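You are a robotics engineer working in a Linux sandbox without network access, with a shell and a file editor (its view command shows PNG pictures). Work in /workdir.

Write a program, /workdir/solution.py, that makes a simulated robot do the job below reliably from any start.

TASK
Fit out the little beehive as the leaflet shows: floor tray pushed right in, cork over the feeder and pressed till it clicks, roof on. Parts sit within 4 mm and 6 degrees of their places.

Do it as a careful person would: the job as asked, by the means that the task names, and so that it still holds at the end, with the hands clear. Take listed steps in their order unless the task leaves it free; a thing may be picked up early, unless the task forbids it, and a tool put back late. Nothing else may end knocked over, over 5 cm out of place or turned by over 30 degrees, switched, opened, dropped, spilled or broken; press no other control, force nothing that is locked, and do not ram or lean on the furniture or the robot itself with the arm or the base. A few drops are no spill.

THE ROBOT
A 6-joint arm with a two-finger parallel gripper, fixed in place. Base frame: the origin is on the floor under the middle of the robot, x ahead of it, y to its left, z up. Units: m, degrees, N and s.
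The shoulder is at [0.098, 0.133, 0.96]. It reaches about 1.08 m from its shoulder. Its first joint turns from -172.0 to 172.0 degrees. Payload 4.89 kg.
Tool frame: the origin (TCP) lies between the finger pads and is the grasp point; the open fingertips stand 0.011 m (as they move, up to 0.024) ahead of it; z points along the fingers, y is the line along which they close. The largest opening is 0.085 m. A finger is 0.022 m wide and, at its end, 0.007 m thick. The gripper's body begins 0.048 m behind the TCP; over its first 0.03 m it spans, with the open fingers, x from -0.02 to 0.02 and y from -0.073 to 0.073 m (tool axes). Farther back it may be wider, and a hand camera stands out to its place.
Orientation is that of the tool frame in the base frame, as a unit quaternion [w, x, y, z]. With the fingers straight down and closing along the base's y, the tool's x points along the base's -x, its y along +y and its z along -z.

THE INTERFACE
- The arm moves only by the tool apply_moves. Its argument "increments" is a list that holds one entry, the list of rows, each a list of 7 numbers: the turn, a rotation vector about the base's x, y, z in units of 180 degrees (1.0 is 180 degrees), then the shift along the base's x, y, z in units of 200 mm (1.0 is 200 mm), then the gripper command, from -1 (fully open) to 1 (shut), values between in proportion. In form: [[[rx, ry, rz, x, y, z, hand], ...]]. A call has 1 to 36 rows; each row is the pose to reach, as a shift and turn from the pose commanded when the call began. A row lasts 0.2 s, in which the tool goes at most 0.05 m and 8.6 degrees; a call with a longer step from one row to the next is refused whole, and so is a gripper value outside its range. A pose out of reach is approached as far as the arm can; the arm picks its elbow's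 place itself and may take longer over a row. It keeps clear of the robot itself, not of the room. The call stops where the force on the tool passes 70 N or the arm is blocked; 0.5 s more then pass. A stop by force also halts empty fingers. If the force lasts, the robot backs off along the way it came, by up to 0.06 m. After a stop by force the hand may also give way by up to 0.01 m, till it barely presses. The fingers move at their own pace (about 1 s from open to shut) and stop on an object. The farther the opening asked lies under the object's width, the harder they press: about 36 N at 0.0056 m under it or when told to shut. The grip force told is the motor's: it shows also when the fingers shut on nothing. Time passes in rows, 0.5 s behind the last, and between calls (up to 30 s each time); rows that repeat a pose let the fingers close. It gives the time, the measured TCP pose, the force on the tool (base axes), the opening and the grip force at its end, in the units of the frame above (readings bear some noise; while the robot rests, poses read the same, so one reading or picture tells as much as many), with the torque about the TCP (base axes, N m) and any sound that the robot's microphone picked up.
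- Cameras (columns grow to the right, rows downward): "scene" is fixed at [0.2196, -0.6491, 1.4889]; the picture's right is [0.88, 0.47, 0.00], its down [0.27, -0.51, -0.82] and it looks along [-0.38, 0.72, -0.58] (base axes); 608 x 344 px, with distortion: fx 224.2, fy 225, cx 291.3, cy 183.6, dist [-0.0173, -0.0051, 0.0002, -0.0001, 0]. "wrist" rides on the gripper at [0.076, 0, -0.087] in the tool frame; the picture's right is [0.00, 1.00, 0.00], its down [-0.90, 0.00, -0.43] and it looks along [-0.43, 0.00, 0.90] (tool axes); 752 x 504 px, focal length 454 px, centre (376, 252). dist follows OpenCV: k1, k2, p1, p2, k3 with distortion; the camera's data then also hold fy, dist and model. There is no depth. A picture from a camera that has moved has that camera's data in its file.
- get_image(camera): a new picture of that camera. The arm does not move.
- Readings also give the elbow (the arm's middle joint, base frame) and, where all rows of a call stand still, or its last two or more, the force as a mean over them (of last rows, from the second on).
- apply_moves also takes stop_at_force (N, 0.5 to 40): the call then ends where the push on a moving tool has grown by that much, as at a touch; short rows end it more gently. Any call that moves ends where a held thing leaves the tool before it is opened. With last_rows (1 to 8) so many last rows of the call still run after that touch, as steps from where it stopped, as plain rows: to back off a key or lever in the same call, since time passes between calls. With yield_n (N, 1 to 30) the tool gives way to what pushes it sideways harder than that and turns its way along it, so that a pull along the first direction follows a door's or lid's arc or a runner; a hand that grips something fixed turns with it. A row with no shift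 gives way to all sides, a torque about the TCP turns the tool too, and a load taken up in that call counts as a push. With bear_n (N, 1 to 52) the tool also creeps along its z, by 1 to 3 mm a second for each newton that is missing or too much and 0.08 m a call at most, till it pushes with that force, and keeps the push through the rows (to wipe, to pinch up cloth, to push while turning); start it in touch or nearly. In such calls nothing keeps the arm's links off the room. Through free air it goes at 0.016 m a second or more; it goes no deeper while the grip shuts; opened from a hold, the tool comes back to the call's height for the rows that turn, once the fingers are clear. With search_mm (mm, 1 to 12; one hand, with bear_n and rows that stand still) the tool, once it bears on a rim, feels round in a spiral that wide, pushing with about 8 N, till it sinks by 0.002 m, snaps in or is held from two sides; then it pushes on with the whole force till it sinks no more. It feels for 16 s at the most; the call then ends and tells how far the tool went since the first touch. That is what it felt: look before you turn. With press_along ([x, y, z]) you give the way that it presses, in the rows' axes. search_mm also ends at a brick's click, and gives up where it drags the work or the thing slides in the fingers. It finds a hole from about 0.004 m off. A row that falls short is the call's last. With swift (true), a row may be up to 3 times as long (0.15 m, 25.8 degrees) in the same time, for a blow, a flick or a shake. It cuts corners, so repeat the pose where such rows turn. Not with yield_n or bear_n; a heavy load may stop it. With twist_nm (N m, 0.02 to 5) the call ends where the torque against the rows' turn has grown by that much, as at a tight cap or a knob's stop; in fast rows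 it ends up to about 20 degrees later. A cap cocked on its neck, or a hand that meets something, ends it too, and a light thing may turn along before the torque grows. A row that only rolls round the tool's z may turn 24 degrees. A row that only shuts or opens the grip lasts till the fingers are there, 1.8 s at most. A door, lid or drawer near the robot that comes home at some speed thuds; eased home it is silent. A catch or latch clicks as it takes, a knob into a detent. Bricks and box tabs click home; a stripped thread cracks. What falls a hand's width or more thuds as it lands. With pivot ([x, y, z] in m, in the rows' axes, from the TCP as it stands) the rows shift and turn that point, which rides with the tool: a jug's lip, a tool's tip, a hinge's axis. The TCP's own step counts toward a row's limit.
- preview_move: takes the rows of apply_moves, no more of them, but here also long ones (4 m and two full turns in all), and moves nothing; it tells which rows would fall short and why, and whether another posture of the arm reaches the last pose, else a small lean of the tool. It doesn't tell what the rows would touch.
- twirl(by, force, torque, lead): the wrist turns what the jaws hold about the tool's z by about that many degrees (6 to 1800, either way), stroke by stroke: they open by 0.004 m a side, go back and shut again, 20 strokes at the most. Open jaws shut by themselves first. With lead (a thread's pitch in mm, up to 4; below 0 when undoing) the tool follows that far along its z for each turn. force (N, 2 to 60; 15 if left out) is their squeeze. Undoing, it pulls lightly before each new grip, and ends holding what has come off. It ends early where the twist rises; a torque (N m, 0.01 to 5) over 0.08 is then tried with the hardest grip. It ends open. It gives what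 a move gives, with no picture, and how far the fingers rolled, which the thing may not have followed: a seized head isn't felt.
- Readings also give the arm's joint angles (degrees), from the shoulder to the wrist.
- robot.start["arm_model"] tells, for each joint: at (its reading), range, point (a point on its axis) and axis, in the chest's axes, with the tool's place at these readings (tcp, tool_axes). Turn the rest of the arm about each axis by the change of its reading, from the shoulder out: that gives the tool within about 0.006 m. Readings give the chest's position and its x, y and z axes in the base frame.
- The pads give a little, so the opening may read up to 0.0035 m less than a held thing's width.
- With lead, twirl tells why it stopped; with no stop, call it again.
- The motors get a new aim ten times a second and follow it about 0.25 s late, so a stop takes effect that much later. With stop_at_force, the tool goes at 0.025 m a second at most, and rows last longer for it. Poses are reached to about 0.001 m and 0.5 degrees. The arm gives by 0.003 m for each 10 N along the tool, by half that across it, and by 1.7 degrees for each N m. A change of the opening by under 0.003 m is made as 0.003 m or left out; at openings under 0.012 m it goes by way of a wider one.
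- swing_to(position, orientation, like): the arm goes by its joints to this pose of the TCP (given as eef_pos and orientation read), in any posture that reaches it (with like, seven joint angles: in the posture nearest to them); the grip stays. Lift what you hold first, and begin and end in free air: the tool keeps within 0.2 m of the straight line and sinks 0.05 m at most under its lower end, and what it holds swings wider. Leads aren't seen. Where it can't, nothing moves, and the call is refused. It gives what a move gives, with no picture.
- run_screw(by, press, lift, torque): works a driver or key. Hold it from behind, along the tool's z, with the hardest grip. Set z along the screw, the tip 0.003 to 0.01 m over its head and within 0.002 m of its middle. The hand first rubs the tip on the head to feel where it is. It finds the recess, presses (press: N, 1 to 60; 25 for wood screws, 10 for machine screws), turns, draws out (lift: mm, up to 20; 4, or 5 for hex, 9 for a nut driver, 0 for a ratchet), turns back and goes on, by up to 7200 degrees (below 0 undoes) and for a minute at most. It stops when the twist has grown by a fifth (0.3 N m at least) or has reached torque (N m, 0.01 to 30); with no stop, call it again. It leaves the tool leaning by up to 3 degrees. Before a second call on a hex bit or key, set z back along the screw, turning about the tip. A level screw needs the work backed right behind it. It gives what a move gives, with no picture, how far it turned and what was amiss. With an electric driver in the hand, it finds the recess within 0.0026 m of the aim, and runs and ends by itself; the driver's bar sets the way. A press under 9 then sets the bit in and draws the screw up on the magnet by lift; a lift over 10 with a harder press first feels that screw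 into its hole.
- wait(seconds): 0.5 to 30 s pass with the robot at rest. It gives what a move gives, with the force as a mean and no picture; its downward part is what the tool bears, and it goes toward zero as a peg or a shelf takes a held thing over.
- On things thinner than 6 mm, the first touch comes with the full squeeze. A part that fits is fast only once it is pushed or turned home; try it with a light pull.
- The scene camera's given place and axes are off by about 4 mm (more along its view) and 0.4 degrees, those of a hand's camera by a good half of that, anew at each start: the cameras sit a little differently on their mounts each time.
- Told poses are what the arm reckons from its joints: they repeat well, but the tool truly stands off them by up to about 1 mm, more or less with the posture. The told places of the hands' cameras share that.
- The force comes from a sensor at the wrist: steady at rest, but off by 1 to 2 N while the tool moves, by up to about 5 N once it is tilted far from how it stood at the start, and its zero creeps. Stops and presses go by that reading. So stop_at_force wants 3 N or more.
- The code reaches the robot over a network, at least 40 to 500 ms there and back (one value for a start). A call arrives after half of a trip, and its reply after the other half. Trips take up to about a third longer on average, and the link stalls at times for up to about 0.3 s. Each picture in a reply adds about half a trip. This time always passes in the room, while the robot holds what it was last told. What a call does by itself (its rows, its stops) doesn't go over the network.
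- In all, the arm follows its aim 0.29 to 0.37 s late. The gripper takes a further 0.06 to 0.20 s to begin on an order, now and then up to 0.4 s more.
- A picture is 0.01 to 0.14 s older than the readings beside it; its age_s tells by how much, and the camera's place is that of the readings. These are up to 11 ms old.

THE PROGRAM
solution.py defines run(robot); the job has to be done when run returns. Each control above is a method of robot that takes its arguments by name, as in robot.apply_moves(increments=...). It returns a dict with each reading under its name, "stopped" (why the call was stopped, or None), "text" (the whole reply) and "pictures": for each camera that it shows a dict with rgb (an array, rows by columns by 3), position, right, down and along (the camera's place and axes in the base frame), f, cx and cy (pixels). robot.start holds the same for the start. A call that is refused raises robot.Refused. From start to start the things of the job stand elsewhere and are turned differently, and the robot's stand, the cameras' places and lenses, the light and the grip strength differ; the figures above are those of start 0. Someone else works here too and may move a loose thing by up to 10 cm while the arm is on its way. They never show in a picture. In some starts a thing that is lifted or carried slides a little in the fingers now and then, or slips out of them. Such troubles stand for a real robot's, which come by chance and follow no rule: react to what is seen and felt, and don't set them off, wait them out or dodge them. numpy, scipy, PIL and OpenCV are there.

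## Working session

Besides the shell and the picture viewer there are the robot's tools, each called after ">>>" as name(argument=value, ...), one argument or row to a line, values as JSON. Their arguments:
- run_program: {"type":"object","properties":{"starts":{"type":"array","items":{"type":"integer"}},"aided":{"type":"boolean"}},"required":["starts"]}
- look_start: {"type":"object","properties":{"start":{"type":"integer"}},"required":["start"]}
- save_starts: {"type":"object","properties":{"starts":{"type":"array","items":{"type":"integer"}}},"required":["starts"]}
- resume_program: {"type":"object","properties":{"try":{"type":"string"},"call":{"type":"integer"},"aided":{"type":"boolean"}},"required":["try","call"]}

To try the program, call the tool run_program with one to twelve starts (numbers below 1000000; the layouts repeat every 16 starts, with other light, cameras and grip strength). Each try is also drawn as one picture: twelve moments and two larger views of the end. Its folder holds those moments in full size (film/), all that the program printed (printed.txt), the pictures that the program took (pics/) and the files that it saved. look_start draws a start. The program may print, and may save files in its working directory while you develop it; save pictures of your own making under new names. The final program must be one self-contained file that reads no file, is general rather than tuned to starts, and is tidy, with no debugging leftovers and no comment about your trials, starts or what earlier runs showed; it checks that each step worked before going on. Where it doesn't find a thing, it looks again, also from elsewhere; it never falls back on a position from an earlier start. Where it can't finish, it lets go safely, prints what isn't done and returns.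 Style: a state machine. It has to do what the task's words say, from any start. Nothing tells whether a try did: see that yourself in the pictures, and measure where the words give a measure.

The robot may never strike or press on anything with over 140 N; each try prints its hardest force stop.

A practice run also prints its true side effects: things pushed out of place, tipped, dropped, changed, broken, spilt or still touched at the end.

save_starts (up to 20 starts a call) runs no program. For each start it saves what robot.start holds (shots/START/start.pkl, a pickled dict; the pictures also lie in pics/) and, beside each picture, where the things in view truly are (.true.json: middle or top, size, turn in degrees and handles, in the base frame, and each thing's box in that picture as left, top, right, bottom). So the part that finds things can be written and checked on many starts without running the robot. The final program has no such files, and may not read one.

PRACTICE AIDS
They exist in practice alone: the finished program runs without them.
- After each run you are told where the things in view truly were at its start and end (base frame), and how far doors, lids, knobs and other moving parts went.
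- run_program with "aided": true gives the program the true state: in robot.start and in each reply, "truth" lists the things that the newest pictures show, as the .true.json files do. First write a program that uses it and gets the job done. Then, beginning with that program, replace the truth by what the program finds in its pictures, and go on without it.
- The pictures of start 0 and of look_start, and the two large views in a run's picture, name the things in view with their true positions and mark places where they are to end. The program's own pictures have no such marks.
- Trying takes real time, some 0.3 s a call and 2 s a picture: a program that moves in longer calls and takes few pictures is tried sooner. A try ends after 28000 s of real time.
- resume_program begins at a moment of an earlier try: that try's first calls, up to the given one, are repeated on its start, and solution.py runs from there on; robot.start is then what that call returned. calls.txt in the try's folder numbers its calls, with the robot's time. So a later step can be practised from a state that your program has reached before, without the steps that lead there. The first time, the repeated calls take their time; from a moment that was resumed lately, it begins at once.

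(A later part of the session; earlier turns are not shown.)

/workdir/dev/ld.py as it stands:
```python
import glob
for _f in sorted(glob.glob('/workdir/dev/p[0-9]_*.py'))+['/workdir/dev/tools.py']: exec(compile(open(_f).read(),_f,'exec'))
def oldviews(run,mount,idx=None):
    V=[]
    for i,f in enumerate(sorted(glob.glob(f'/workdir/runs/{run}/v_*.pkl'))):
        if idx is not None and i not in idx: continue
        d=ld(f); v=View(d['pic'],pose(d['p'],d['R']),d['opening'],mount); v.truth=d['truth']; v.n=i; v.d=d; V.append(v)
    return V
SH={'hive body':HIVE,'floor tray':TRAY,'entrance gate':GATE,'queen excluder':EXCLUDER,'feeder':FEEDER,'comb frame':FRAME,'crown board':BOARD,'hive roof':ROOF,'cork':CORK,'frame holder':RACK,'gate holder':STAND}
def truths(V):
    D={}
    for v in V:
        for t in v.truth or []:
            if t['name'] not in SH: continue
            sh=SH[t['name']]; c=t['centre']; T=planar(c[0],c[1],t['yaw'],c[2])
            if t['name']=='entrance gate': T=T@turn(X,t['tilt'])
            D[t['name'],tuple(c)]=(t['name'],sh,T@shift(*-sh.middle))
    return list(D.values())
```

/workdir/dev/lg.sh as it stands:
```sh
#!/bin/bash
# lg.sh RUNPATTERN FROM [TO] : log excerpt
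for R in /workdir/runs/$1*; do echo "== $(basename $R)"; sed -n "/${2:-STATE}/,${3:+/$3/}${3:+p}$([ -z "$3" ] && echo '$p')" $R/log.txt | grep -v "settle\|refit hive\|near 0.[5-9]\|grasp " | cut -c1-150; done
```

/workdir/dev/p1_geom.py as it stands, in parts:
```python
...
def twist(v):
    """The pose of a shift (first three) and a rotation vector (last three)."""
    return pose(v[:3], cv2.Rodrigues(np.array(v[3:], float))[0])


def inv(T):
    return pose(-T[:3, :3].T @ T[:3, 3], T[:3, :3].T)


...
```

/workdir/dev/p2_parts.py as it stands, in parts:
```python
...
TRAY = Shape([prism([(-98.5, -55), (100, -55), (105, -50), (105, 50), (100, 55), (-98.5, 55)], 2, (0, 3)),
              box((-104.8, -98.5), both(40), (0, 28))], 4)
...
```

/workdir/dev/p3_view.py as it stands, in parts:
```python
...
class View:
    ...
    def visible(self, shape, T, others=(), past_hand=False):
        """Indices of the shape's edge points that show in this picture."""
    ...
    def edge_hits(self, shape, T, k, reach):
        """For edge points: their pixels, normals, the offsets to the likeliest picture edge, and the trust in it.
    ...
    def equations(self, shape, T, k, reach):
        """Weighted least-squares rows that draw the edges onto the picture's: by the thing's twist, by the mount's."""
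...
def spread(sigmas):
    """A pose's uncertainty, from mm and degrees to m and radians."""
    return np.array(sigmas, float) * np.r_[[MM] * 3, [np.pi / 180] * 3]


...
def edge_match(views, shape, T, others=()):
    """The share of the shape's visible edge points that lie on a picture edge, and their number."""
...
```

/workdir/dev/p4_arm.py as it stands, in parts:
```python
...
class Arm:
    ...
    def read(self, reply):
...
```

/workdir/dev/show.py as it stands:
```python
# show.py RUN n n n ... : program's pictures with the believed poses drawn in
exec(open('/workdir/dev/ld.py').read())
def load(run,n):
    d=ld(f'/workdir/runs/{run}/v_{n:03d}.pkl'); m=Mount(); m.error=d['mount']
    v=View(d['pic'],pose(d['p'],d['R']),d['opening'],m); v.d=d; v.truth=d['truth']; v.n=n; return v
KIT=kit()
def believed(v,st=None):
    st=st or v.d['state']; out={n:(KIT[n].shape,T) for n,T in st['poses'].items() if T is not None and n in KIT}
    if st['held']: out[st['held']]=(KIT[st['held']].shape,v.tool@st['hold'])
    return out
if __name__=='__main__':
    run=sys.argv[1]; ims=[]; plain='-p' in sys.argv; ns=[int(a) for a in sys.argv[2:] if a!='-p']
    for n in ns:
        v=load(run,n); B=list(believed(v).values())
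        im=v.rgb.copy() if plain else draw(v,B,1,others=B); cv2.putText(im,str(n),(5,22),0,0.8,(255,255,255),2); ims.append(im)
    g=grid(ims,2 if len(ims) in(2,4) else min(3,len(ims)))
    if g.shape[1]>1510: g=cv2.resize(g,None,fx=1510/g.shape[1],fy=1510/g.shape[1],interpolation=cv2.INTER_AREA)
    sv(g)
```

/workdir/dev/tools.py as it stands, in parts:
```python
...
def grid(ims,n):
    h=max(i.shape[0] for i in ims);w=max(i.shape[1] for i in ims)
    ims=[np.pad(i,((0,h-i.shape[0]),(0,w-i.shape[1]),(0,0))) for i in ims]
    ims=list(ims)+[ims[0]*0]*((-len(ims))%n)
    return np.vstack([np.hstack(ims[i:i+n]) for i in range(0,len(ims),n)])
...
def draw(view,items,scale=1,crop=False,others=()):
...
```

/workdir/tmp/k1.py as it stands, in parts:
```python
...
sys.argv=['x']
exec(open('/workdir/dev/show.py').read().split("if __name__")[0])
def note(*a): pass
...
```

```bash
cd /workdir
dev/lg.sh 020_start3 "STATE put the excluder" "STATE put the feeder"; dev/lg.sh 020_start3 "STATE put the crown" "STATE put the cork";  dev/lg.sh 020_start7 "STATE put the crown" | head -50
```

```text
== 020_start3
#101 v29 t274 STATE put the excluder in
#104 v30 t279 refit excluder [-2.9 0.1 -0.5|-0.0 2.3 0.0] 0.8558 186
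#108 v31 t286 grip excluder 0.004 32.3 [-0.24  0.36  0.11]
#109 v31 t289    reply stopped in row 5: the held thing left the tool; the commanded pose is now the measured one [-0.3  0.  -0.3] 
#109 v31 t289 TROUBLE the excluder slipped out of the fingers
#110 v31 t290 STATE put the excluder in
#115 v33 t301 refit excluder [3.0 -1.2 7.5|-0.1 0.8 -0.1] 0.4893 650
#115 v33 t301 found excluder [865.3 -197.3 747.5|1.2 2.9 -47.3]
#118 v34 t306 refit excluder [1.5 0.4 -0.1|0.1 -0.9 -0.2] 0.594 186
#122 v35 t314 grip excluder 0.0045 32.2 [-1.12  1.06  0.83]
#124 v36 t316 hold excluder 0.883 119 [-1.1 -0.9 2.7|0.7 0.3 -0.4]
#126 v37 t321 hold excluder 0.8246 119 [0.1 0.1 1.6|0.0 0.9 0.1]
#140 v37 t349 lowered excluder [-0.0 0.1 16.3|0.2 -0.0 -0.2]
#142 v38 t353 hold excluder 0.8381 120 [-0.1 0.1 -0.9|-0.3 -0.8 -0.0]
#148 v38 t371 lowered excluder [0.5 -0.2 -3.5|0.2 -0.2 -0.2]
#151 v39 t374 refit excluder [-0.3 0.2 -0.6|-0.0 0.3 -0.0] 0.9149 140
#151 v39 t374 sits excluder True [-0.3 0.2 -0.6|-0.0 0.3 -0.0]
#151 v39 t374 STATE put the feeder in
== 020_start3
#255 v65 t589 STATE put the crown board in
#258 v66 t595 refit crown board [-0.4 -0.6 -0.4|-0.0 0.0 -0.1] 0.7666 273
#262 v67 t602 grip crown board 0.0221 36.4 [-0.33 -0.46  0.47]
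#264 v68 t604 hold crown board 0.733 166 [-0.4 -0.3 0.0|-0.2 0.3 -0.2]
#265 v68 t609    reply stopped in row 11: the held thing left the tool; the commanded pose is now the measured one [-0.1 -0.1 -0.2] {'heard': 'thud'}
#265 v68 t609 TROUBLE the crown board slipped out of the fingers
#266 v68 t611 STATE put the crown board in
#271 v70 t620 refit crown board [0.7 2.1 -0.8|-0.4 0.1 -0.2] 0.7657 618
#271 v70 t620 found crown board [589.8 410.0 739.9|0.0 -0.0 -49.1]
#274 v71 t626 refit crown board [0.3 0.1 0.2|-0.0 -0.0 0.0] 0.8876 144
#278 v72 t633 grip crown board 0.0221 35.5 [-0.27 -0.23  0.85]
#280 v73 t635 hold crown board 0.8434 79 [1.1 0.0 0.0|-0.1 -0.2 -0.0]
#284 v75 t646 hold crown board 0.8691 80 [-0.6 0.1 0.5|0.3 0.1 0.0]
#286 v75 t651 lowered crown board [-0.0 -0.1 -0.9|-0.2 -0.1 0.1]
#291 v76 t660 refit crown board [0.1 -0.1 -0.9|-0.1 -0.1 0.1] 0.9121 236
#291 v76 t660 sits crown board True [0.1 -0.1 -0.9|-0.1 -0.1 0.1]
#291 v76 t660 STATE put the cork in
== 020_start7
#268 v63 t570 STATE put the crown board in
#271 v64 t576 refit crown board [-0.2 -0.4 -0.1|-0.0 -0.0 -0.1] 0.8392 262
#275 v65 t582 grip crown board 0.022 40.6 [-0.38  0.17  0.87]
#277 v66 t584 hold crown board 0.7474 167 [-0.0 0.0 0.4|0.1 -0.1 0.0]
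#281 v68 t597 hold crown board 0.5918 173 [2.2 0.4 3.1|-0.1 -0.9 0.8]
#286 v68 t604 lowered crown board [-0.1 0.0 5.5|0.1 0.0 -0.1]
#291 v70 t617 hold crown board 0.4306 166 [7.0 0.5 0.7|-0.7 3.6 -0.2]
#291 v70 t617 hold crown board 0.4644 121 [9.4 2.3 -3.6|-1.1 -4.3 -0.1]
#295 v70 t623 lowered crown board [0.3 -0.1 5.7|0.2 -0.2 -0.1]
#300 v72 t636 hold crown board 0.3563 140 [8.4 -0.9 6.2|0.6 -2.4 -0.1]
#300 v72 t636 hold crown board 0.3843 135 [8.9 -1.3 3.8|-1.2 -3.9 -0.1]
#307 v72 t646 lowered crown board [0.9 0.2 7.0|0.1 -0.1 -0.2]
#312 v74 t657 hold crown board 0.3337 138 [9.3 -1.2 4.4|-0.9 -3.6 -0.3]
#312 v74 t657 hold crown board 0.3536 142 [9.3 -1.4 6.0|-0.1 -3.5 -0.3]
#315 v74 t662 lowered crown board [-0.4 -0.4 7.0|0.0 0.0 0.0]
#320 v76 t674 hold crown board 0.2997 174 [6.6 -0.3 2.6|-0.6 3.5 0.3]
#320 v76 t674 hold crown board 0.3345 136 [7.7 -1.5 5.7|-0.4 -1.0 0.0]
#322 v76 t678 lowered crown board [0.9 -0.9 7.1|0.1 0.0 0.0]
#327 v78 t690 hold crown board 0.3882 139 [8.1 -0.9 5.8|0.2 -2.2 -0.0]
#327 v78 t690 hold crown board 0.4062 136 [8.9 -1.4 3.8|-1.3 -4.7 -0.0]
#334 v78 t700 lowered crown board [-0.7 0.8 7.4|0.0 0.0 -0.1]
#335 v78 t701 TROUBLE the crown board doesn't go in
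#336 v78 t702 STATE put the crown board in
#340 v80 t714 hold crown board 0.3316 130 [7.5 -0.2 3.3|-0.3 2.6 -0.3]
#340 v80 t714 hold crown board 0.3605 160 [10.0 -2.1 12.9|0.3 -6.5 -0.3]
#348 v80 t724 lowered crown board [0.1 -0.1 11.1|-0.1 -0.0 -0.1]
#353 v82 t737 hold crown board 0.3126 135 [7.0 -0.7 4.6|0.5 2.2 -0.0]
#353 v82 t737 hold crown board 0.3296 162 [9.9 -2.6 13.5|0.5 -7.8 0.0]
#356 v82 t741 lowered crown board [-0.0 -0.1 11.0|0.3 -0.2 -0.1]
#361 v84 t754 hold crown board 0.2631 181 [6.9 -0.1 4.2|0.5 3.9 0.1]
#361 v84 t754 hold crown board 0.309 160 [10.0 -2.5 13.5|0.3 -6.8 -0.0]
#366 v84 t760 lowered crown board [0.7 0.4 11.3|0.3 -0.1 -0.1]
#371 v86 t773 hold crown board 0.2613 182 [6.4 -0.0 6.1|-0.5 4.2 0.4]
#371 v86 t773 hold crown board 0.2958 162 [9.8 -2.2 13.5|0.7 -7.7 0.2]
#375 v86 t778 lowered crown board [-1.0 -0.7 11.0|-0.4 0.1 0.0]
#379 v87 t789    reply stopped in row 13: the held thing left the tool; the commanded pose is now the measured one [-0.4  0.1  0.3] {'heard': 'thud'}
#379 v87 t789 TROUBLE the crown board slipped out of the fingers
#380 v87 t790 STATE put the crown board in
#385 v89 t799 refit crown board [241.5 164.9 -0.7|-0.1 0.0 -96.4] 0.06879 160
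#385 v89 t799 refit crown board [-1.3 -1.4 140.4|0.0 -0.1 0.1] 0.2723 410
#385 v89 t799 refit crown board [-1.3 -1.4 140.4|0.0 -0.1 0.1] 0.2701 410
#385 v89 t799 refit crown board [-1.3 -1.4 140.4|0.0 -0.1 0.1] 0.2701 410
#385 v89 t799 refit crown board [-1.3 -1.4 140.4|0.0 -0.1 0.1] 0.2701 410
#385 v89 t799 refit crown board [-1.3 -1.4 140.4|0.0 -0.1 0.1] 0.2701 410
#385 v89 t799 refit crown board [-1.3 -1.4 140.4|0.0 -0.1 0.1] 0.2701 410
#385 v89 t799 refit crown board [-1.3 -1.4 140.4|0.0 -0.1 0.1] 0.2701 410
#385 v89 t799 refit crown board [-1.3 -1.4 140.4|0.0 -0.1 0.1] 0.2701 410
#385 v89 t799 refit crown board [-1.3 -1.4 140.4|0.0 -0.1 0.1] 0.2701 410
#385 v89 t799 refit crown board [-1.3 -1.4 140.4|0.0 -0.1 0.1] 0.2701 410
```

```bash
cd /workdir; python3 - <<'E'
import re,glob
for f in sorted(glob.glob('runs/0[12][09]_start*/log.txt')):
    out=[]
    for l in open(f):
        m=re.match(r'#(\d+) v(\d+) t(\d+) hold (.*?) ([\d.]+) (\d+) \[(.*)\|(.*)\]',l)
        if m:
            d=[float(x) for x in m[7].split()]; a=[float(x) for x in m[8].split()]
            if max(map(abs,d))>1.8 or max(map(abs,a))>1.5 or float(m[5])<0.6: out.append(f'v{m[2]} {m[4]} {m[5][:4]} [{m[7]}|{m[8]}]')
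    print(f[5:-8],'; '.join(out))
E
grep -h "reply" runs/020_start*/log.txt | cut -d' ' -f4- | cut -c1-230 | sed 's/[0-9.-]\+/N/g' | sort | uniq -c
```

```text
010_start0 
019_start0 
019_start13 
019_start2 v36 excluder 0.86 [5.8 -0.2 0.8|0.7 0.3 -0.1]
019_start5 
020_start0 v37 excluder 0.94 [0.5 0.5 1.9|0.0 0.3 0.3]
020_start10 v16 floor tray 0.68 [0.5 0.2 -1.9|-0.2 1.9 0.0]; v30 floor tray 0.68 [-0.4 -0.1 3.4|0.2 -2.9 -0.0]; v32 floor tray 0.64 [-0.5 -0.1 2.2|-0.2 -0.9 0.1]; v78 crown board 0.67 [0.5 0.0 -0.3|0.1 -3.0 -0.1]
020_start12 
020_start3 v20 gate 0.11 [2.6 -0.8 -0.0|2.0 -4.6 -0.4]; v20 gate 0.14 [1.7 -1.5 2.6|1.9 -2.1 -2.1]; v28 gate 0.85 [0.2 -0.4 -2.0|0.2 -0.5 0.6]; v36 excluder 0.88 [-1.1 -0.9 2.7|0.7 0.3 -0.4]; v94 roof 0.88 [-0.2 -0.1 2.1|0.2 2.7 0.1]
020_start4 v16 floor tray 0.71 [0.4 -0.1 -2.4|0.1 1.8 -0.3]; v18 floor tray 0.73 [0.4 0.1 -2.1|0.4 1.1 0.2]; v41 excluder 0.91 [2.5 1.3 0.5|-0.8 0.0 0.1]
020_start5 
020_start7 v68 crown board 0.59 [2.2 0.4 3.1|-0.1 -0.9 0.8]; v70 crown board 0.43 [7.0 0.5 0.7|-0.7 3.6 -0.2]; v70 crown board 0.46 [9.4 2.3 -3.6|-1.1 -4.3 -0.1]; v72 crown board 0.35 [8.4 -0.9 6.2|0.6 -2.4 -0.1]; v72 crown board 0.38 [8.9 -1.3 3.8|-1.2 -3.9 -0.1]; v74 crown board 0.33 [9.3 -1.2 4.4|-0.9 -3.6 -0.3]; v74 crown board 0.35 [9.3 -1.4 6.0|-0.1 -3.5 -0.3]; v76 crown board 0.29 [6.6 -0.3 2.6|-0.6 3.5 0.3]; v76 crown board 0.33 [7.7 -1.5 5.7|-0.4 -1.0 0.0]; v78 crown board 0.38 [8.1 -0.9 5.8|0.2 -2.2 -0.0]; v78 crown board 0.40 [8.9 -1.4 3.8|-1.3 -4.7 -0.0]; v80 crown board 0.33 [7.5 -0.2 3.3|-0.3 2.6 -0.3]; v80 crown board 0.36 [10.0 -2.1 12.9|0.3 -6.5 -0.3]; v82 crown board 0.31 [7.0 -0.7 4.6|0.5 2.2 -0.0]; v82 crown board 0.32 [9.9 -2.6 13.5|0.5 -7.8 0.0]; v84 crown board 0.26 [6.9 -0.1 4.2|0.5 3.9 0.1]; v84 crown board 0.30 [10.0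 -2.5 13.5|0.3 -6.8 -0.0]; v86 crown board 0.26 [6.4 -0.0 6.1|-0.5 4.2 0.4]; v86 crown board 0.29 [9.8 -2.2 13.5|0.7 -7.7 0.2]
020_start9 v14 floor tray 0.57 [0.5 -0.1 1.0|-0.4 -0.5 -0.0]; v19 gate 0.27 [4.3 0.2 -3.6|2.1 11.3 -3.2]; v19 gate 0.83 [1.1 -1.4 1.9|7.9 -3.1 -4.0]
      1    reply  [N  N N] {'out of reach, approached as far as the arm can': 'row N (row N: joint N at its end (N is at the shoulder); short by N m and N degrees)'}
      1    reply  [N N  N] {'out of reach, approached as far as the arm can': 'row N (row N: joint N at its end (N is at the shoulder); short by N m and N degrees)'}
      1    reply stopped in row N: the force on the tool changed by as much as was asked; the commanded pose now lies on the row's line, as far along as the tool got [ N N  N] {'heard': 'snap'}
      1    reply stopped in row N: the force on the tool changed by as much as was asked; the commanded pose now lies on the row's line, as far along as the tool got [N  N   N] {'heard': 'snap'}
      2    reply stopped in row N: the force on the tool changed by as much as was asked; the commanded pose now lies on the row's line, as far along as the tool got [N  N  N] {'heard': 'snap'}
      1    reply stopped in row N: the force on the tool changed by as much as was asked; the commanded pose now lies on the row's line, as far along as the tool got [N  N N] {'heard': 'snap'}
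      1    reply stopped in row N: the held thing left the tool; the commanded pose is now the measured one [N  N  N] 
      1    reply stopped in row N: the held thing left the tool; the commanded pose is now the measured one [N  N  N] {'heard': 'thud'}
      1    reply stopped in row N: the held thing left the tool; the commanded pose is now the measured one [N N N] {'heard': 'thud'}
```

```bash
cd /workdir; export OMP_NUM_THREADS=1; python3 dev/show.py 020_start7 66 68 70 80 86 88; cp tmp/o.png tmp/a.png; python3 dev/show.py 020_start3 19 20 32 33 69 70
```

```text
(no output)
```

View /workdir/tmp/a.png

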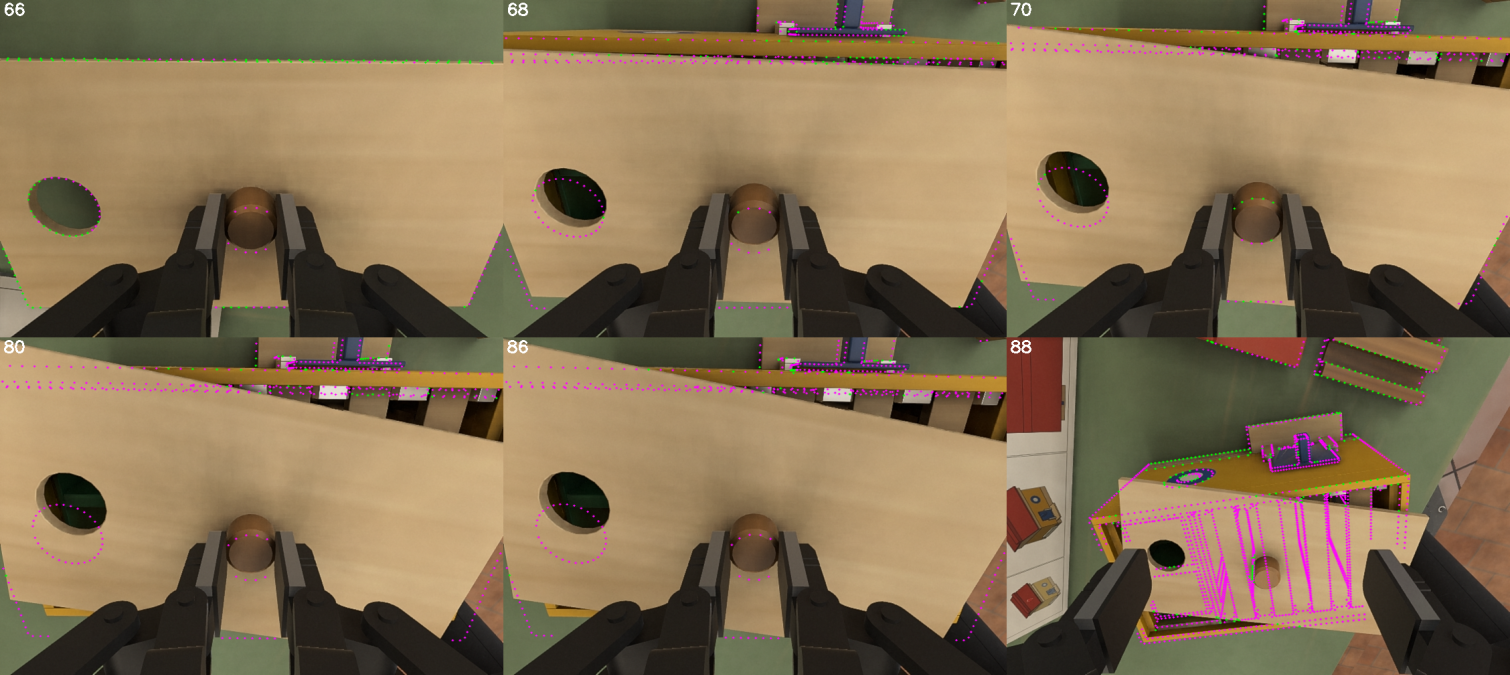

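View /workdir/tmp/o.png

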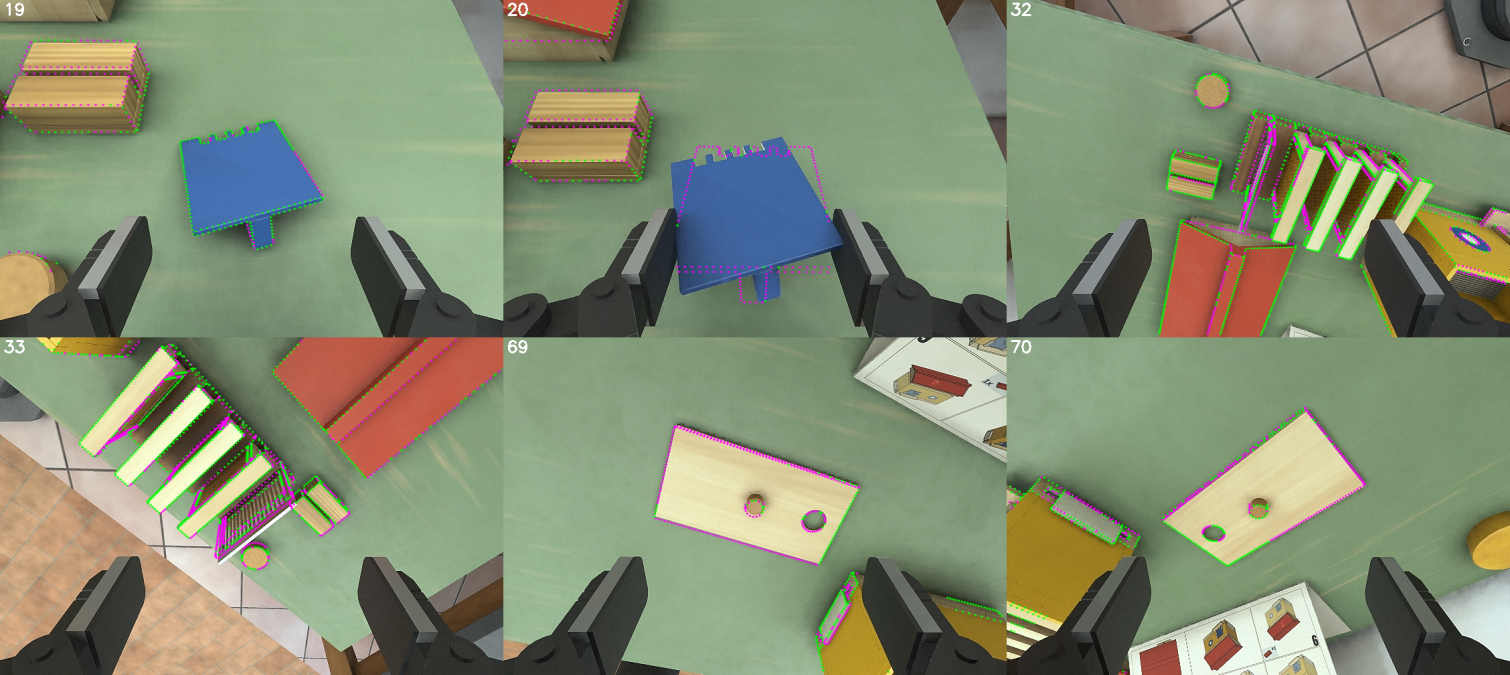

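```bash
cd /workdir; export OMP_NUM_THREADS=1; sed -n '/STATE put the floor/,/STATE push/p' runs/020_start10/log.txt | grep -v "settle\|grasp" | cut -c1-130; for s in 0 3 5; do grep -B5 -A6 "missed" runs/020_start$s/log.txt | grep "near\|found\|refit" | cut -c1-130; echo; done; tail -n 14 runs/020_start9/log.txt | head -8| cut -c1-150;  tail -n 12 runs/020_start12/log.txt | head -6 | cut -c1-150; grep -h "out of reach" runs/020*/log.txt | cut -c1-220
```

```text
#36 v12 t96 STATE put the floor tray in
#39 v13 t104 refit floor tray [-0.3 -0.3 -0.2|0.0 0.0 -0.0] 0.7987 183
#41 v14 t107 near 0.7152 145
#43 v14 t111 grip floor tray 0.0068 29.3 [ 0.4  -0.49  0.5 ]
#46 v15 t118 refit hive [0.0 -0.2 -0.1|-0.0 -0.0 0.0] 0.7014 651
#48 v16 t126 hold floor tray 0.6833 88 [0.5 0.2 -1.9|-0.2 1.9 0.0]
#50 v16 t130 tray in [-132.8 -0.2 0.2|0.1 -0.1 0.2]
#53 v17 t140 refit hive [1.2 -0.1 -0.1|-0.0 -0.0 -0.3] 0.7013 655
#55 v18 t148 hold floor tray 0.6935 87 [-0.0 0.0 -1.8|-0.4 1.5 -0.0]
#62 v18 t158 tray in [-131.6 0.5 1.5|-0.0 -0.0 -0.2]
#65 v19 t168 refit hive [4.3 0.0 -0.1|-0.0 -0.0 -0.3] 0.6854 643
#67 v20 t177 hold floor tray 0.6692 87 [0.4 0.0 -0.0|-0.0 0.3 -0.1]
#70 v20 t181 tray in [-132.5 -1.2 0.5|-0.1 -0.2 -0.1]
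#73 v21 t192 refit hive [1.8 -0.0 -0.1|-0.0 0.0 -0.1] 0.6952 644
#75 v22 t200 hold floor tray 0.6654 87 [-0.1 0.0 -0.0|0.0 0.1 0.0]
#82 v22 t210 tray in [-132.6 0.9 -0.2|0.0 -0.2 0.2]
#85 v23 t221 refit hive [2.2 0.2 -0.1|0.0 -0.0 0.0] 0.7067 651
#87 v24 t229 hold floor tray 0.6754 87 [0.5 0.1 -0.7|-0.3 0.6 0.1]
#89 v24 t232 tray in [-132.5 -1.1 1.8|0.1 -0.3 -0.1]
#90 v24 t233 TROUBLE the floor tray doesn't go into its slot
#91 v24 t234 STATE put the floor tray in
#93 v25 t243 refit hive [2.1 -0.4 0.3|-0.0 0.0 -0.1] 0.6966 642
#95 v26 t252 hold floor tray 0.6836 87 [0.1 -0.1 0.4|0.0 -0.3 -0.1]
#102 v26 t262 tray in [-132.7 -0.7 1.0|-0.0 0.0 -0.2]
#105 v27 t272 refit hive [2.4 0.4 -0.1|0.0 -0.0 -0.2] 0.7031 653
#107 v28 t280 hold floor tray 0.655 86 [-0.0 0.1 -1.1|0.1 0.8 0.2]
#109 v28 t284 tray in [-132.6 0.8 0.8|-0.0 0.0 0.0]
#112 v29 t294 refit hive [1.6 -0.0 -0.1|0.0 0.0 -0.0] 0.6867 650
#114 v30 t302 hold floor tray 0.6804 89 [-0.4 -0.1 3.4|0.2 -2.9 -0.0]
#119 v30 t310 tray in [-132.9 -0.7 -0.6|0.2 0.1 -0.2]
#122 v31 t320 refit hive [2.0 -0.2 0.2|-0.0 -0.0 -0.1] 0.7 654
#124 v32 t328 hold floor tray 0.6475 92 [-0.5 -0.1 2.2|-0.2 -0.9 0.1]
#128 v32 t340 tray in [-0.1 1.1 -1.1|0.2 -0.0 0.1]
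#130 v32 t344 STATE push the floor tray home
#39 v13 t107 refit floor tray [0.6 -0.0 -0.4|-0.0 0.0 0.0] 0.8006 128
#42 v14 t111 near 0 96
#49 v16 t124 found floor tray [377.9 492.7 740.1|0.2 -0.6 -176.8]
#52 v17 t130 refit floor tray [0.0 0.3 -0.2|-0.4 -0.1 0.1] 0.8255 180
#54 v18 t133 near 0.7224 144

#325 v86 t734 refit roof [0.0 0.2 -0.4|0.0 -0.0 0.1] 0.7101 169
#327 v87 t737 near 0 134
#334 v89 t753 found roof [1075.5 -58.0 739.2|-0.0 -0.1 -134.5]
#337 v90 t762 refit roof [0.5 -0.1 0.1|-0.1 0.1 0.2] 0.7679 202
#339 v91 t765 near 0.8366 165

#298 v75 t612 refit roof [0.1 -0.1 -0.3|0.0 0.0 -0.0] 0.7448 184
#300 v76 t614 near 0.02517 179
#307 v78 t624 found roof [1036.9 -37.1 739.5|-0.0 0.0 -44.4]
#310 v79 t630 refit roof [-0.1 0.3 0.2|0.0 -0.0 -0.0] 0.8075 206
#312 v80 t632 near 0.8468 186

#104 v28 t278 STATE put the excluder in
#104 v28 t278 grasp excluder [0.0 0.0 119.4|127.3 127.3 0.0] 0 [-0.    0.    0.09]
#104 v28 t278 TROUBLE there is no free way
#105 v28 t279 STATE put the excluder in
#105 v28 t279 grasp excluder [0.0 0.0 119.4|127.3 127.3 0.0] 0 [-0.    0.    0.09]
#105 v28 t279 TROUBLE there is no free way
#106 v28 t280 STATE put the excluder in
#106 v28 t280 grasp excluder [0.0 0.0 119.4|127.3 127.3 0.0] 0 [-0.    0.    0.09]
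#53 v18 t159 near 0.866 173
#55 v18 t165 grip gate 0.06 26.5 [-0.33  0.55  0.2 ]
#57 v19 t167 hold gate 0.836 138 [-0.0 0.3 -0.9|-1.2 -0.9 0.3]
#57 v19 t167 TROUBLE there is no free way
#58 v19 t170 STATE put the gate in
#58 v19 t170 TROUBLE there is no free way
#107 v28 t282    reply  [-1.3 -0.1  0.1] {'out of reach, approached as far as the arm can': 'row 1 (row 1: joint 3 at its end (1 is at the shoulder); short by 0.006 m and 0.0 degrees)'}
#109 v28 t284    reply  [-1.7  0.2 -0.4] {'out of reach, approached as far as the arm can': 'row 1 (row 1: joint 3 at its end (1 is at the shoulder); short by 0.01 m and 0.0 degrees)'}
```

```bash
cd /workdir; export OMP_NUM_THREADS=1; cat > tmp/k2.py <<'E'
import sys
sys.argv=['x']
exec(open('/workdir/dev/show.py').read().split("if __name__")[0])
ims=[]
for run,n in (('020_start10',16),('020_start4',16)):
    v=load(run,n); T=v.tool@v.d['state']['hold']
    ims.append(draw(v,[(TRAY,T)],1))
    k=v.visible(TRAY,T); uv,nn,off,tr=v.edge_hits(TRAY,T,k,5)
    import collections
    G=collections.defaultdict(list)
    for i,o,t,n_ in zip(k,off,tr,nn):
        p=TRAY.points[i]*1000; tg=TRAY.tangents[i]; key=tuple(np.where(np.abs(tg)>0.5,np.nan,p).round(1).astype(str))
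        G[key].append(o if t>0 else np.nan)
    for key,o in G.items():
        if len(o)>1: print(run,key,np.round(o,1)[::max(1,len(o)//8)])
sv(grid(ims,2))
E
python3 tmp/k2.py | sed 's/np.str_//g'
```

```text
020_start10 (('-98.5'), ('nan'), ('3.0')) [3.3 2.5 2.3 2.1]
020_start10 (('nan'), ('-55.0'), ('3.0')) [-0.5 -0.5 -0.5 -0.9 -0.9 -0.8 -1.  -0.9 -0.9 -0.9 -0.9]
020_start10 (('nan'), ('55.0'), ('0.0')) [-1.5 -1.6 -1.5 -1.4 -1.3 -1.2 -1.2 -1.2 -1.7 -1.6  1.4]
020_start10 (('nan'), ('55.0'), ('3.0')) [0.5 0.5 0.5 0.7 0.8 0.9 0.9 0.8 0.5 0.5 0.5]
020_start10 (('-104.8'), ('nan'), ('28.0')) [ 0.4 -1.5 -2.1 -2.  -1.9 -2.2]
020_start10 (('-104.8'), ('40.0'), ('nan')) [1.1 2.  2.  2.1 2.1 2.1 2.3]
020_start10 (('nan'), ('-40.0'), ('28.0')) [-3.6 -3.6]
020_start10 (('nan'), ('40.0'), ('0.0')) [-0.9 -0.8]
020_start10 (('nan'), ('40.0'), ('28.0')) [-3.1 -3.1]
020_start10 (('-98.5'), ('nan'), ('28.0')) [-1.   0.9  0.7  1.5  1.4  1.   1.3]
020_start10 (('-98.5'), ('40.0'), ('nan')) [-1.1 -0.8 -1.1 -1.1 -1.1 -1.1]
020_start4 (('-98.5'), ('nan'), ('3.0')) [1.1 0.9 0.8 0.7]
020_start4 (('nan'), ('-55.0'), ('3.0')) [-1.  -1.1 -1.1 -1.2 -1.4 -1.5 -1.9 -1.9 -1.9 -1.9 -2.1]
020_start4 (('nan'), ('55.0'), ('0.0')) [ 0.1  0.  -0.2 -1.1 -1.3 -0.7  1.6  1.5  1.4 -1.7 -2.2 -2.8]
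020_start4 (('nan'), ('55.0'), ('3.0')) [ 2.2  2.1  1.9  1.   1.1  1.4  1.   0.7  0.5  0.4 -0.5]
020_start4 (('-104.8'), ('nan'), ('28.0')) [ 0.1 -1.8 -1.7 -1.7 -2.5 -4.  -2.6 -2.4 -2.9]
020_start4 (('-104.8'), ('40.0'), ('nan')) [nan 2.  2.4 2.8 2.6 2.3 2.3]
020_start4 (('nan'), ('-40.0'), ('28.0')) [-3.4 -3.5]
020_start4 (('nan'), ('40.0'), ('0.0')) [0.4 0.4]
020_start4 (('nan'), ('40.0'), ('28.0')) [-2.7 -2.3]
020_start4 (('-98.5'), ('nan'), ('28.0')) [-0.6  1.3 -0.3 -0.4 -0.8 -0.6]
020_start4 (('-98.5'), ('40.0'), ('nan')) [1.3 0.8 0.9 1.  0.7 0.9]
```

View /workdir/tmp/o.png

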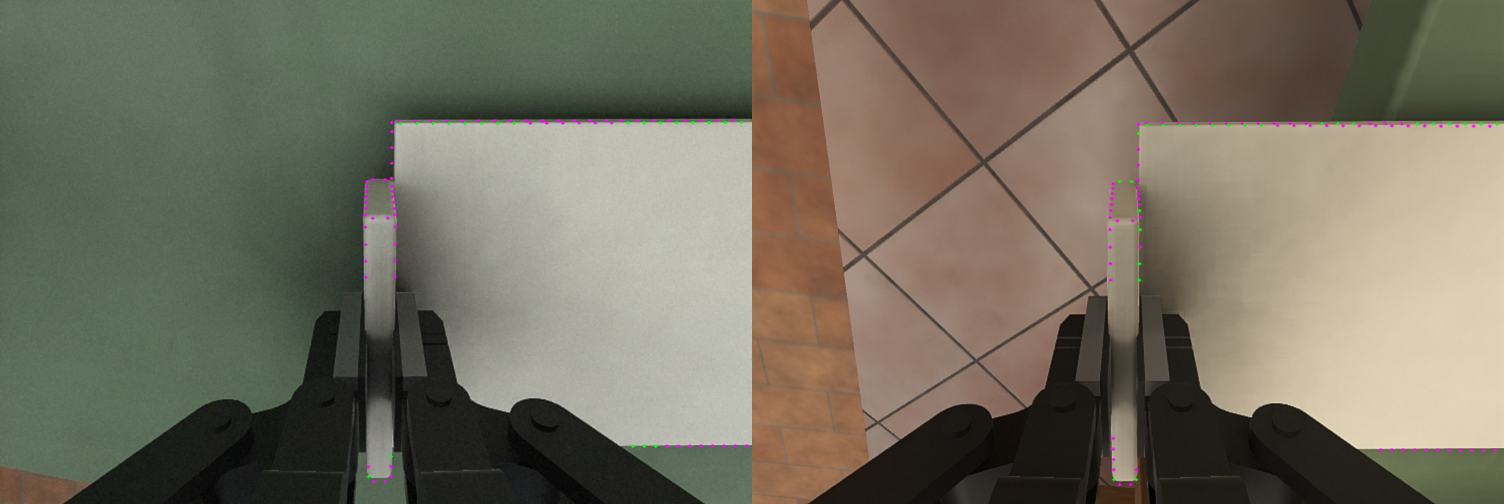

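```bash
cd /workdir; cat dev/dimfit.py
```

```text
def dimfit(make,par,obs,free=None,iters=3,steps=(1.0,0.5,0.25),sig=(3,3,.7,.2,.2,3)):
    """obs: list of [view,T]; each view's pose refitted separately. coordinate search on the params"""
    par=dict(par); free=free or list(par); T0=[o[1] for o in obs]
    def score(p):
        sh=make(**p); g=n=0
        for v,T in obs:
            k=v.visible(sh,T)
            if len(k):
                _,_,o,f=v.edge_hits(sh,T,k,3.0); g+=np.sum(f*np.exp(-(o/1.5)**2)); n+=len(k)
        return g/max(n,1)
    for st in steps:
        for it in range(iters):
            sh=make(**par)
            for o,t0 in zip(obs,T0): o[1]=fit([o[0]],sh,o[1],sig,prior=t0)
            cur=score(par); ch=False
            for k in free:
                for d in (st,-st,2*st,-2*st):
                    p=dict(par); p[k]+=d
                    try: s=score(p)
                    except Exception: continue
                    if s>cur+1e-4: par,cur,ch=p,s,True; break
            if not ch: break
    print(round(cur,3),par); return par,make(**par)
def coarse(v,sh,T,r=0.003,a=1.0,sig=(3,3,.7,.2,.2,3)):
    return max((fit([v],sh,T@shift(dx,dy,0)@turn(Z,da),sig) for da in(-a,0,a) for dx in(-r,0,r) for dy in (-r,0,r)),key=lambda t:edge_match([v],sh,t)[0])
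```

```bash
cd /workdir; export OMP_NUM_THREADS=1; cat > dev/planefit.py <<'E'
# planefit.py NAME RUNGLOB : offsets of the model's faces from close pictures
import sys,re
A=sys.argv[1:]; sys.argv=['x']
exec(open('/workdir/dev/show.py').read().split("if __name__")[0])
def observations(name,runs):
    obs=[]
    for run in runs:
        run=run.split('/')[-1]; L=open(f'/workdir/runs/{run}/log.txt').read()
        for m in re.finditer(r'v(\d+) t\d+ grip %s'%name,L):
            n=int(m[1]); near=load(run,n); T=near.d['state']['poses'][name]; held=load(run,n+1)
            far=load(run,n-1); O=[b for k,b in believed(near).items() if k!=name]
            obs.append(([(far,np.eye(4)),(near,np.eye(4))],T,O))
            if held.d['state']['held']==name:
                obs[-1][0].append((held,held.tool@held.d['state']['hold']@inv(T)))
    return obs
def planefit(name,runs):
    sh=KIT[name].shape; obs=observations(name,runs)
    keyof=lambda n,p:(*np.round(n,2)+0.0,round(float(n@p)*1000,1)+0.0)
    K=[(keyof(l,p),keyof(r,p)) for l,r,p in zip(sh.left,sh.right,sh.points)]
    keys=sorted({k for pair in K for k in pair}); idx=np.array([[keys.index(k) for k in pair] for pair in K])
    dual=np.array([np.linalg.pinv(np.array([l,r])).T for l,r in zip(sh.left,sh.right)]); P0=sh.points.copy(); d=np.zeros(len(keys))
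    Ts=[[o[1]]*len(o[0]) for o in obs]; n=len(keys); sig=spread((1.2,1.2,0.5,0.15,0.15,0.5)); sv_=spread((0.3,0.3,0.3,0.1,0.1,0.1)); sh_=spread((0.8,0.8,0.8,0.6,0.6,0.6))
    D=[np.zeros(6*(1+len(o[0]))) for o in obs]
    for reach in (5,4,3,3,2,2,2):
        sh.points=P0+np.einsum('nkj,nk->nj',dual,d[idx]); H=np.eye(n)/1e-3**2; g=-d/1e-3**2; back=[]; ms=[]
        for (views,T,O),x in zip(obs,D):
            m=len(x); st=np.r_[1/sig**2,np.concatenate([1/(sv_ if i<2 else sh_)**2 for i in range(len(views))])]
            HH=np.zeros((n+m,n+m)); gg=np.zeros(n+m); HH[n:,n:]=np.diag(st); gg[n:]=-st*x
            for i,(v,C) in enumerate(views):
                Tv=C@T@twist(x[:6]+x[6+6*i:12+6*i]); k=v.visible(sh,Tv,O if i<2 else ())
                if len(k)<10: continue
                J,_,r=v.equations(sh,Tv,k,reach); F=np.zeros((len(k),n+m)); ms.append(edge_match([v],sh,Tv,O if i<2 else ())[0])
                for s in (0,1): np.add.at(F,(np.arange(len(k)),idx[k,s]),np.sum(J[:,:3]*dual[k,s],1))
                F[:,n:n+6]=J; F[:,n+6+6*i:n+12+6*i]=J; HH+=F.T@F*0.3; gg+=F.T@r*0.3
            S=np.linalg.inv(HH[n:,n:]); H+=HH[:n,:n]-HH[:n,n:]@S@HH[n:,:n]; g+=gg[:n]-HH[:n,n:]@S@gg[n:]; back.append((S,HH[n:,:n],gg[n:]))
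        step=np.linalg.solve(H,g); d+=step
        for x,(S,B,gx) in zip(D,back): x+=S@(gx-B@step)
        if reach==5: m0=np.mean(ms)
    sd=np.sqrt(np.diag(np.linalg.inv(H)))
    def nm(k):
        a=int(np.argmax(np.abs(k[:3]))); return '%s=%.1f'%('xyz'[a],k[3]*k[a]) if abs(k[a])>0.99 else None
    print(name,len(obs),'match %.2f->%.2f'%(m0,np.mean(ms)),'; '.join('%s>%.1f'%(nm(k),(k[3]+e*1000)*k[int(np.argmax(np.abs(k[:3])))]) for k,e,s in zip(keys,d,sd) if s<0.45e-3 and nm(k)),'| slanted',[(tuple(map(float,k[:3])),round(float(e*1000),1)) for k,e,s in zip(keys,d,sd) if s<0.45e-3 and not nm(k)][:5], 'mean %.2f'%np.mean([e*1000 for k,e,s in zip(keys,d,sd) if s<0.6e-3 and not nm(k)] or [0]))
runs=sorted(glob.glob('/workdir/runs/020_*')+glob.glob('/workdir/runs/019_start2'))
for name in A: planefit(name,runs)
E
python3 dev/planefit.py "floor tray" gate excluder feeder "frame 2" "crown board" cork roof
```

```text
floor tray 9 match 0.62->0.85 x=-98.5>-97.6; x=-104.8>-105.1; y=-40.0>-40.2; y=-55.0>-55.1; z=-0.0>2.6; z=3.0>2.9; y=40.0>40.3; y=55.0>55.1; x=-98.5>-98.2 | slanted [] mean 0.00
gate 22 match 0.62->0.81 x=18.2>18.5; x=8.3>8.4; x=-1.8>-1.6; x=-4.8>-4.8; x=-12.0>-12.0; x=-30.0>-30.0; y=-3.0>-2.7; y=-24.8>-24.6; z=54.5>54.6; z=8.0>7.8; z=-0.0>0.2; z=72.0>72.2; y=0.0>-0.0; x=-18.2>-18.2; x=-8.3>-8.4; x=1.8>1.7; x=4.8>4.8; x=12.0>11.8; x=30.0>30.0 | slanted [] mean 0.00
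excluder 8 match 0.58->0.79 x=-2.0>-2.0; y=-55.5>-55.5; x=2.0>1.9 | slanted [] mean 0.00
feeder 7 match 0.59->0.81 y=51.5>51.9; y=-4.0>-4.1; y=-54.5>-54.7; z=104.0>103.4; y=-51.5>-51.9; y=4.0>4.1; y=54.5>54.6 | slanted [] mean 0.00
frame 2 7 match 0.71->0.90 x=-9.0>-9.0; y=-61.0>-61.0; x=9.0>9.0 | slanted [] mean 0.00
crown board 8 match 0.66->0.88 x=-115.0>-114.7; y=-61.0>-61.0; z=-0.0>5.1; z=6.0>5.9; z=22.0>20.4; y=61.0>61.0; x=115.0>115.1 | slanted [((-0.98, -0.2, 0.0), -0.1), ((-0.98, 0.2, 0.0), -0.3), ((-0.83, -0.56, 0.0), 0.0), ((-0.83, 0.56, 0.0), 0.0), ((-0.56, -0.83, 0.0), 0.0)] mean 0.06
cork 6 match 0.62->0.86 x=-19.9>-19.8; x=-19.9>-19.8; y=-19.9>-19.8; y=19.9>19.7; y=-19.9>-19.8; y=19.9>19.8; x=19.9>19.8; x=19.9>19.8 | slanted [((-0.96, -0.29, 0.0), -0.1), ((-0.96, 0.29, 0.0), -0.1), ((-0.88, -0.47, 0.0), -0.1), ((-0.88, 0.47, 0.0), -0.1), ((-0.77, -0.63, 0.0), -0.1)] mean -0.10
roof 6 match 0.69->0.85 y=-9.7>-9.7; z=76.0>75.9; y=9.7>9.8 | slanted [((0.0, -0.96, -0.29), -0.1), ((0.0, -0.34, 0.94), 0.0), ((0.0, 0.34, 0.94), 0.0), ((0.0, 0.96, -0.29), -0.2)] mean -0.08
```

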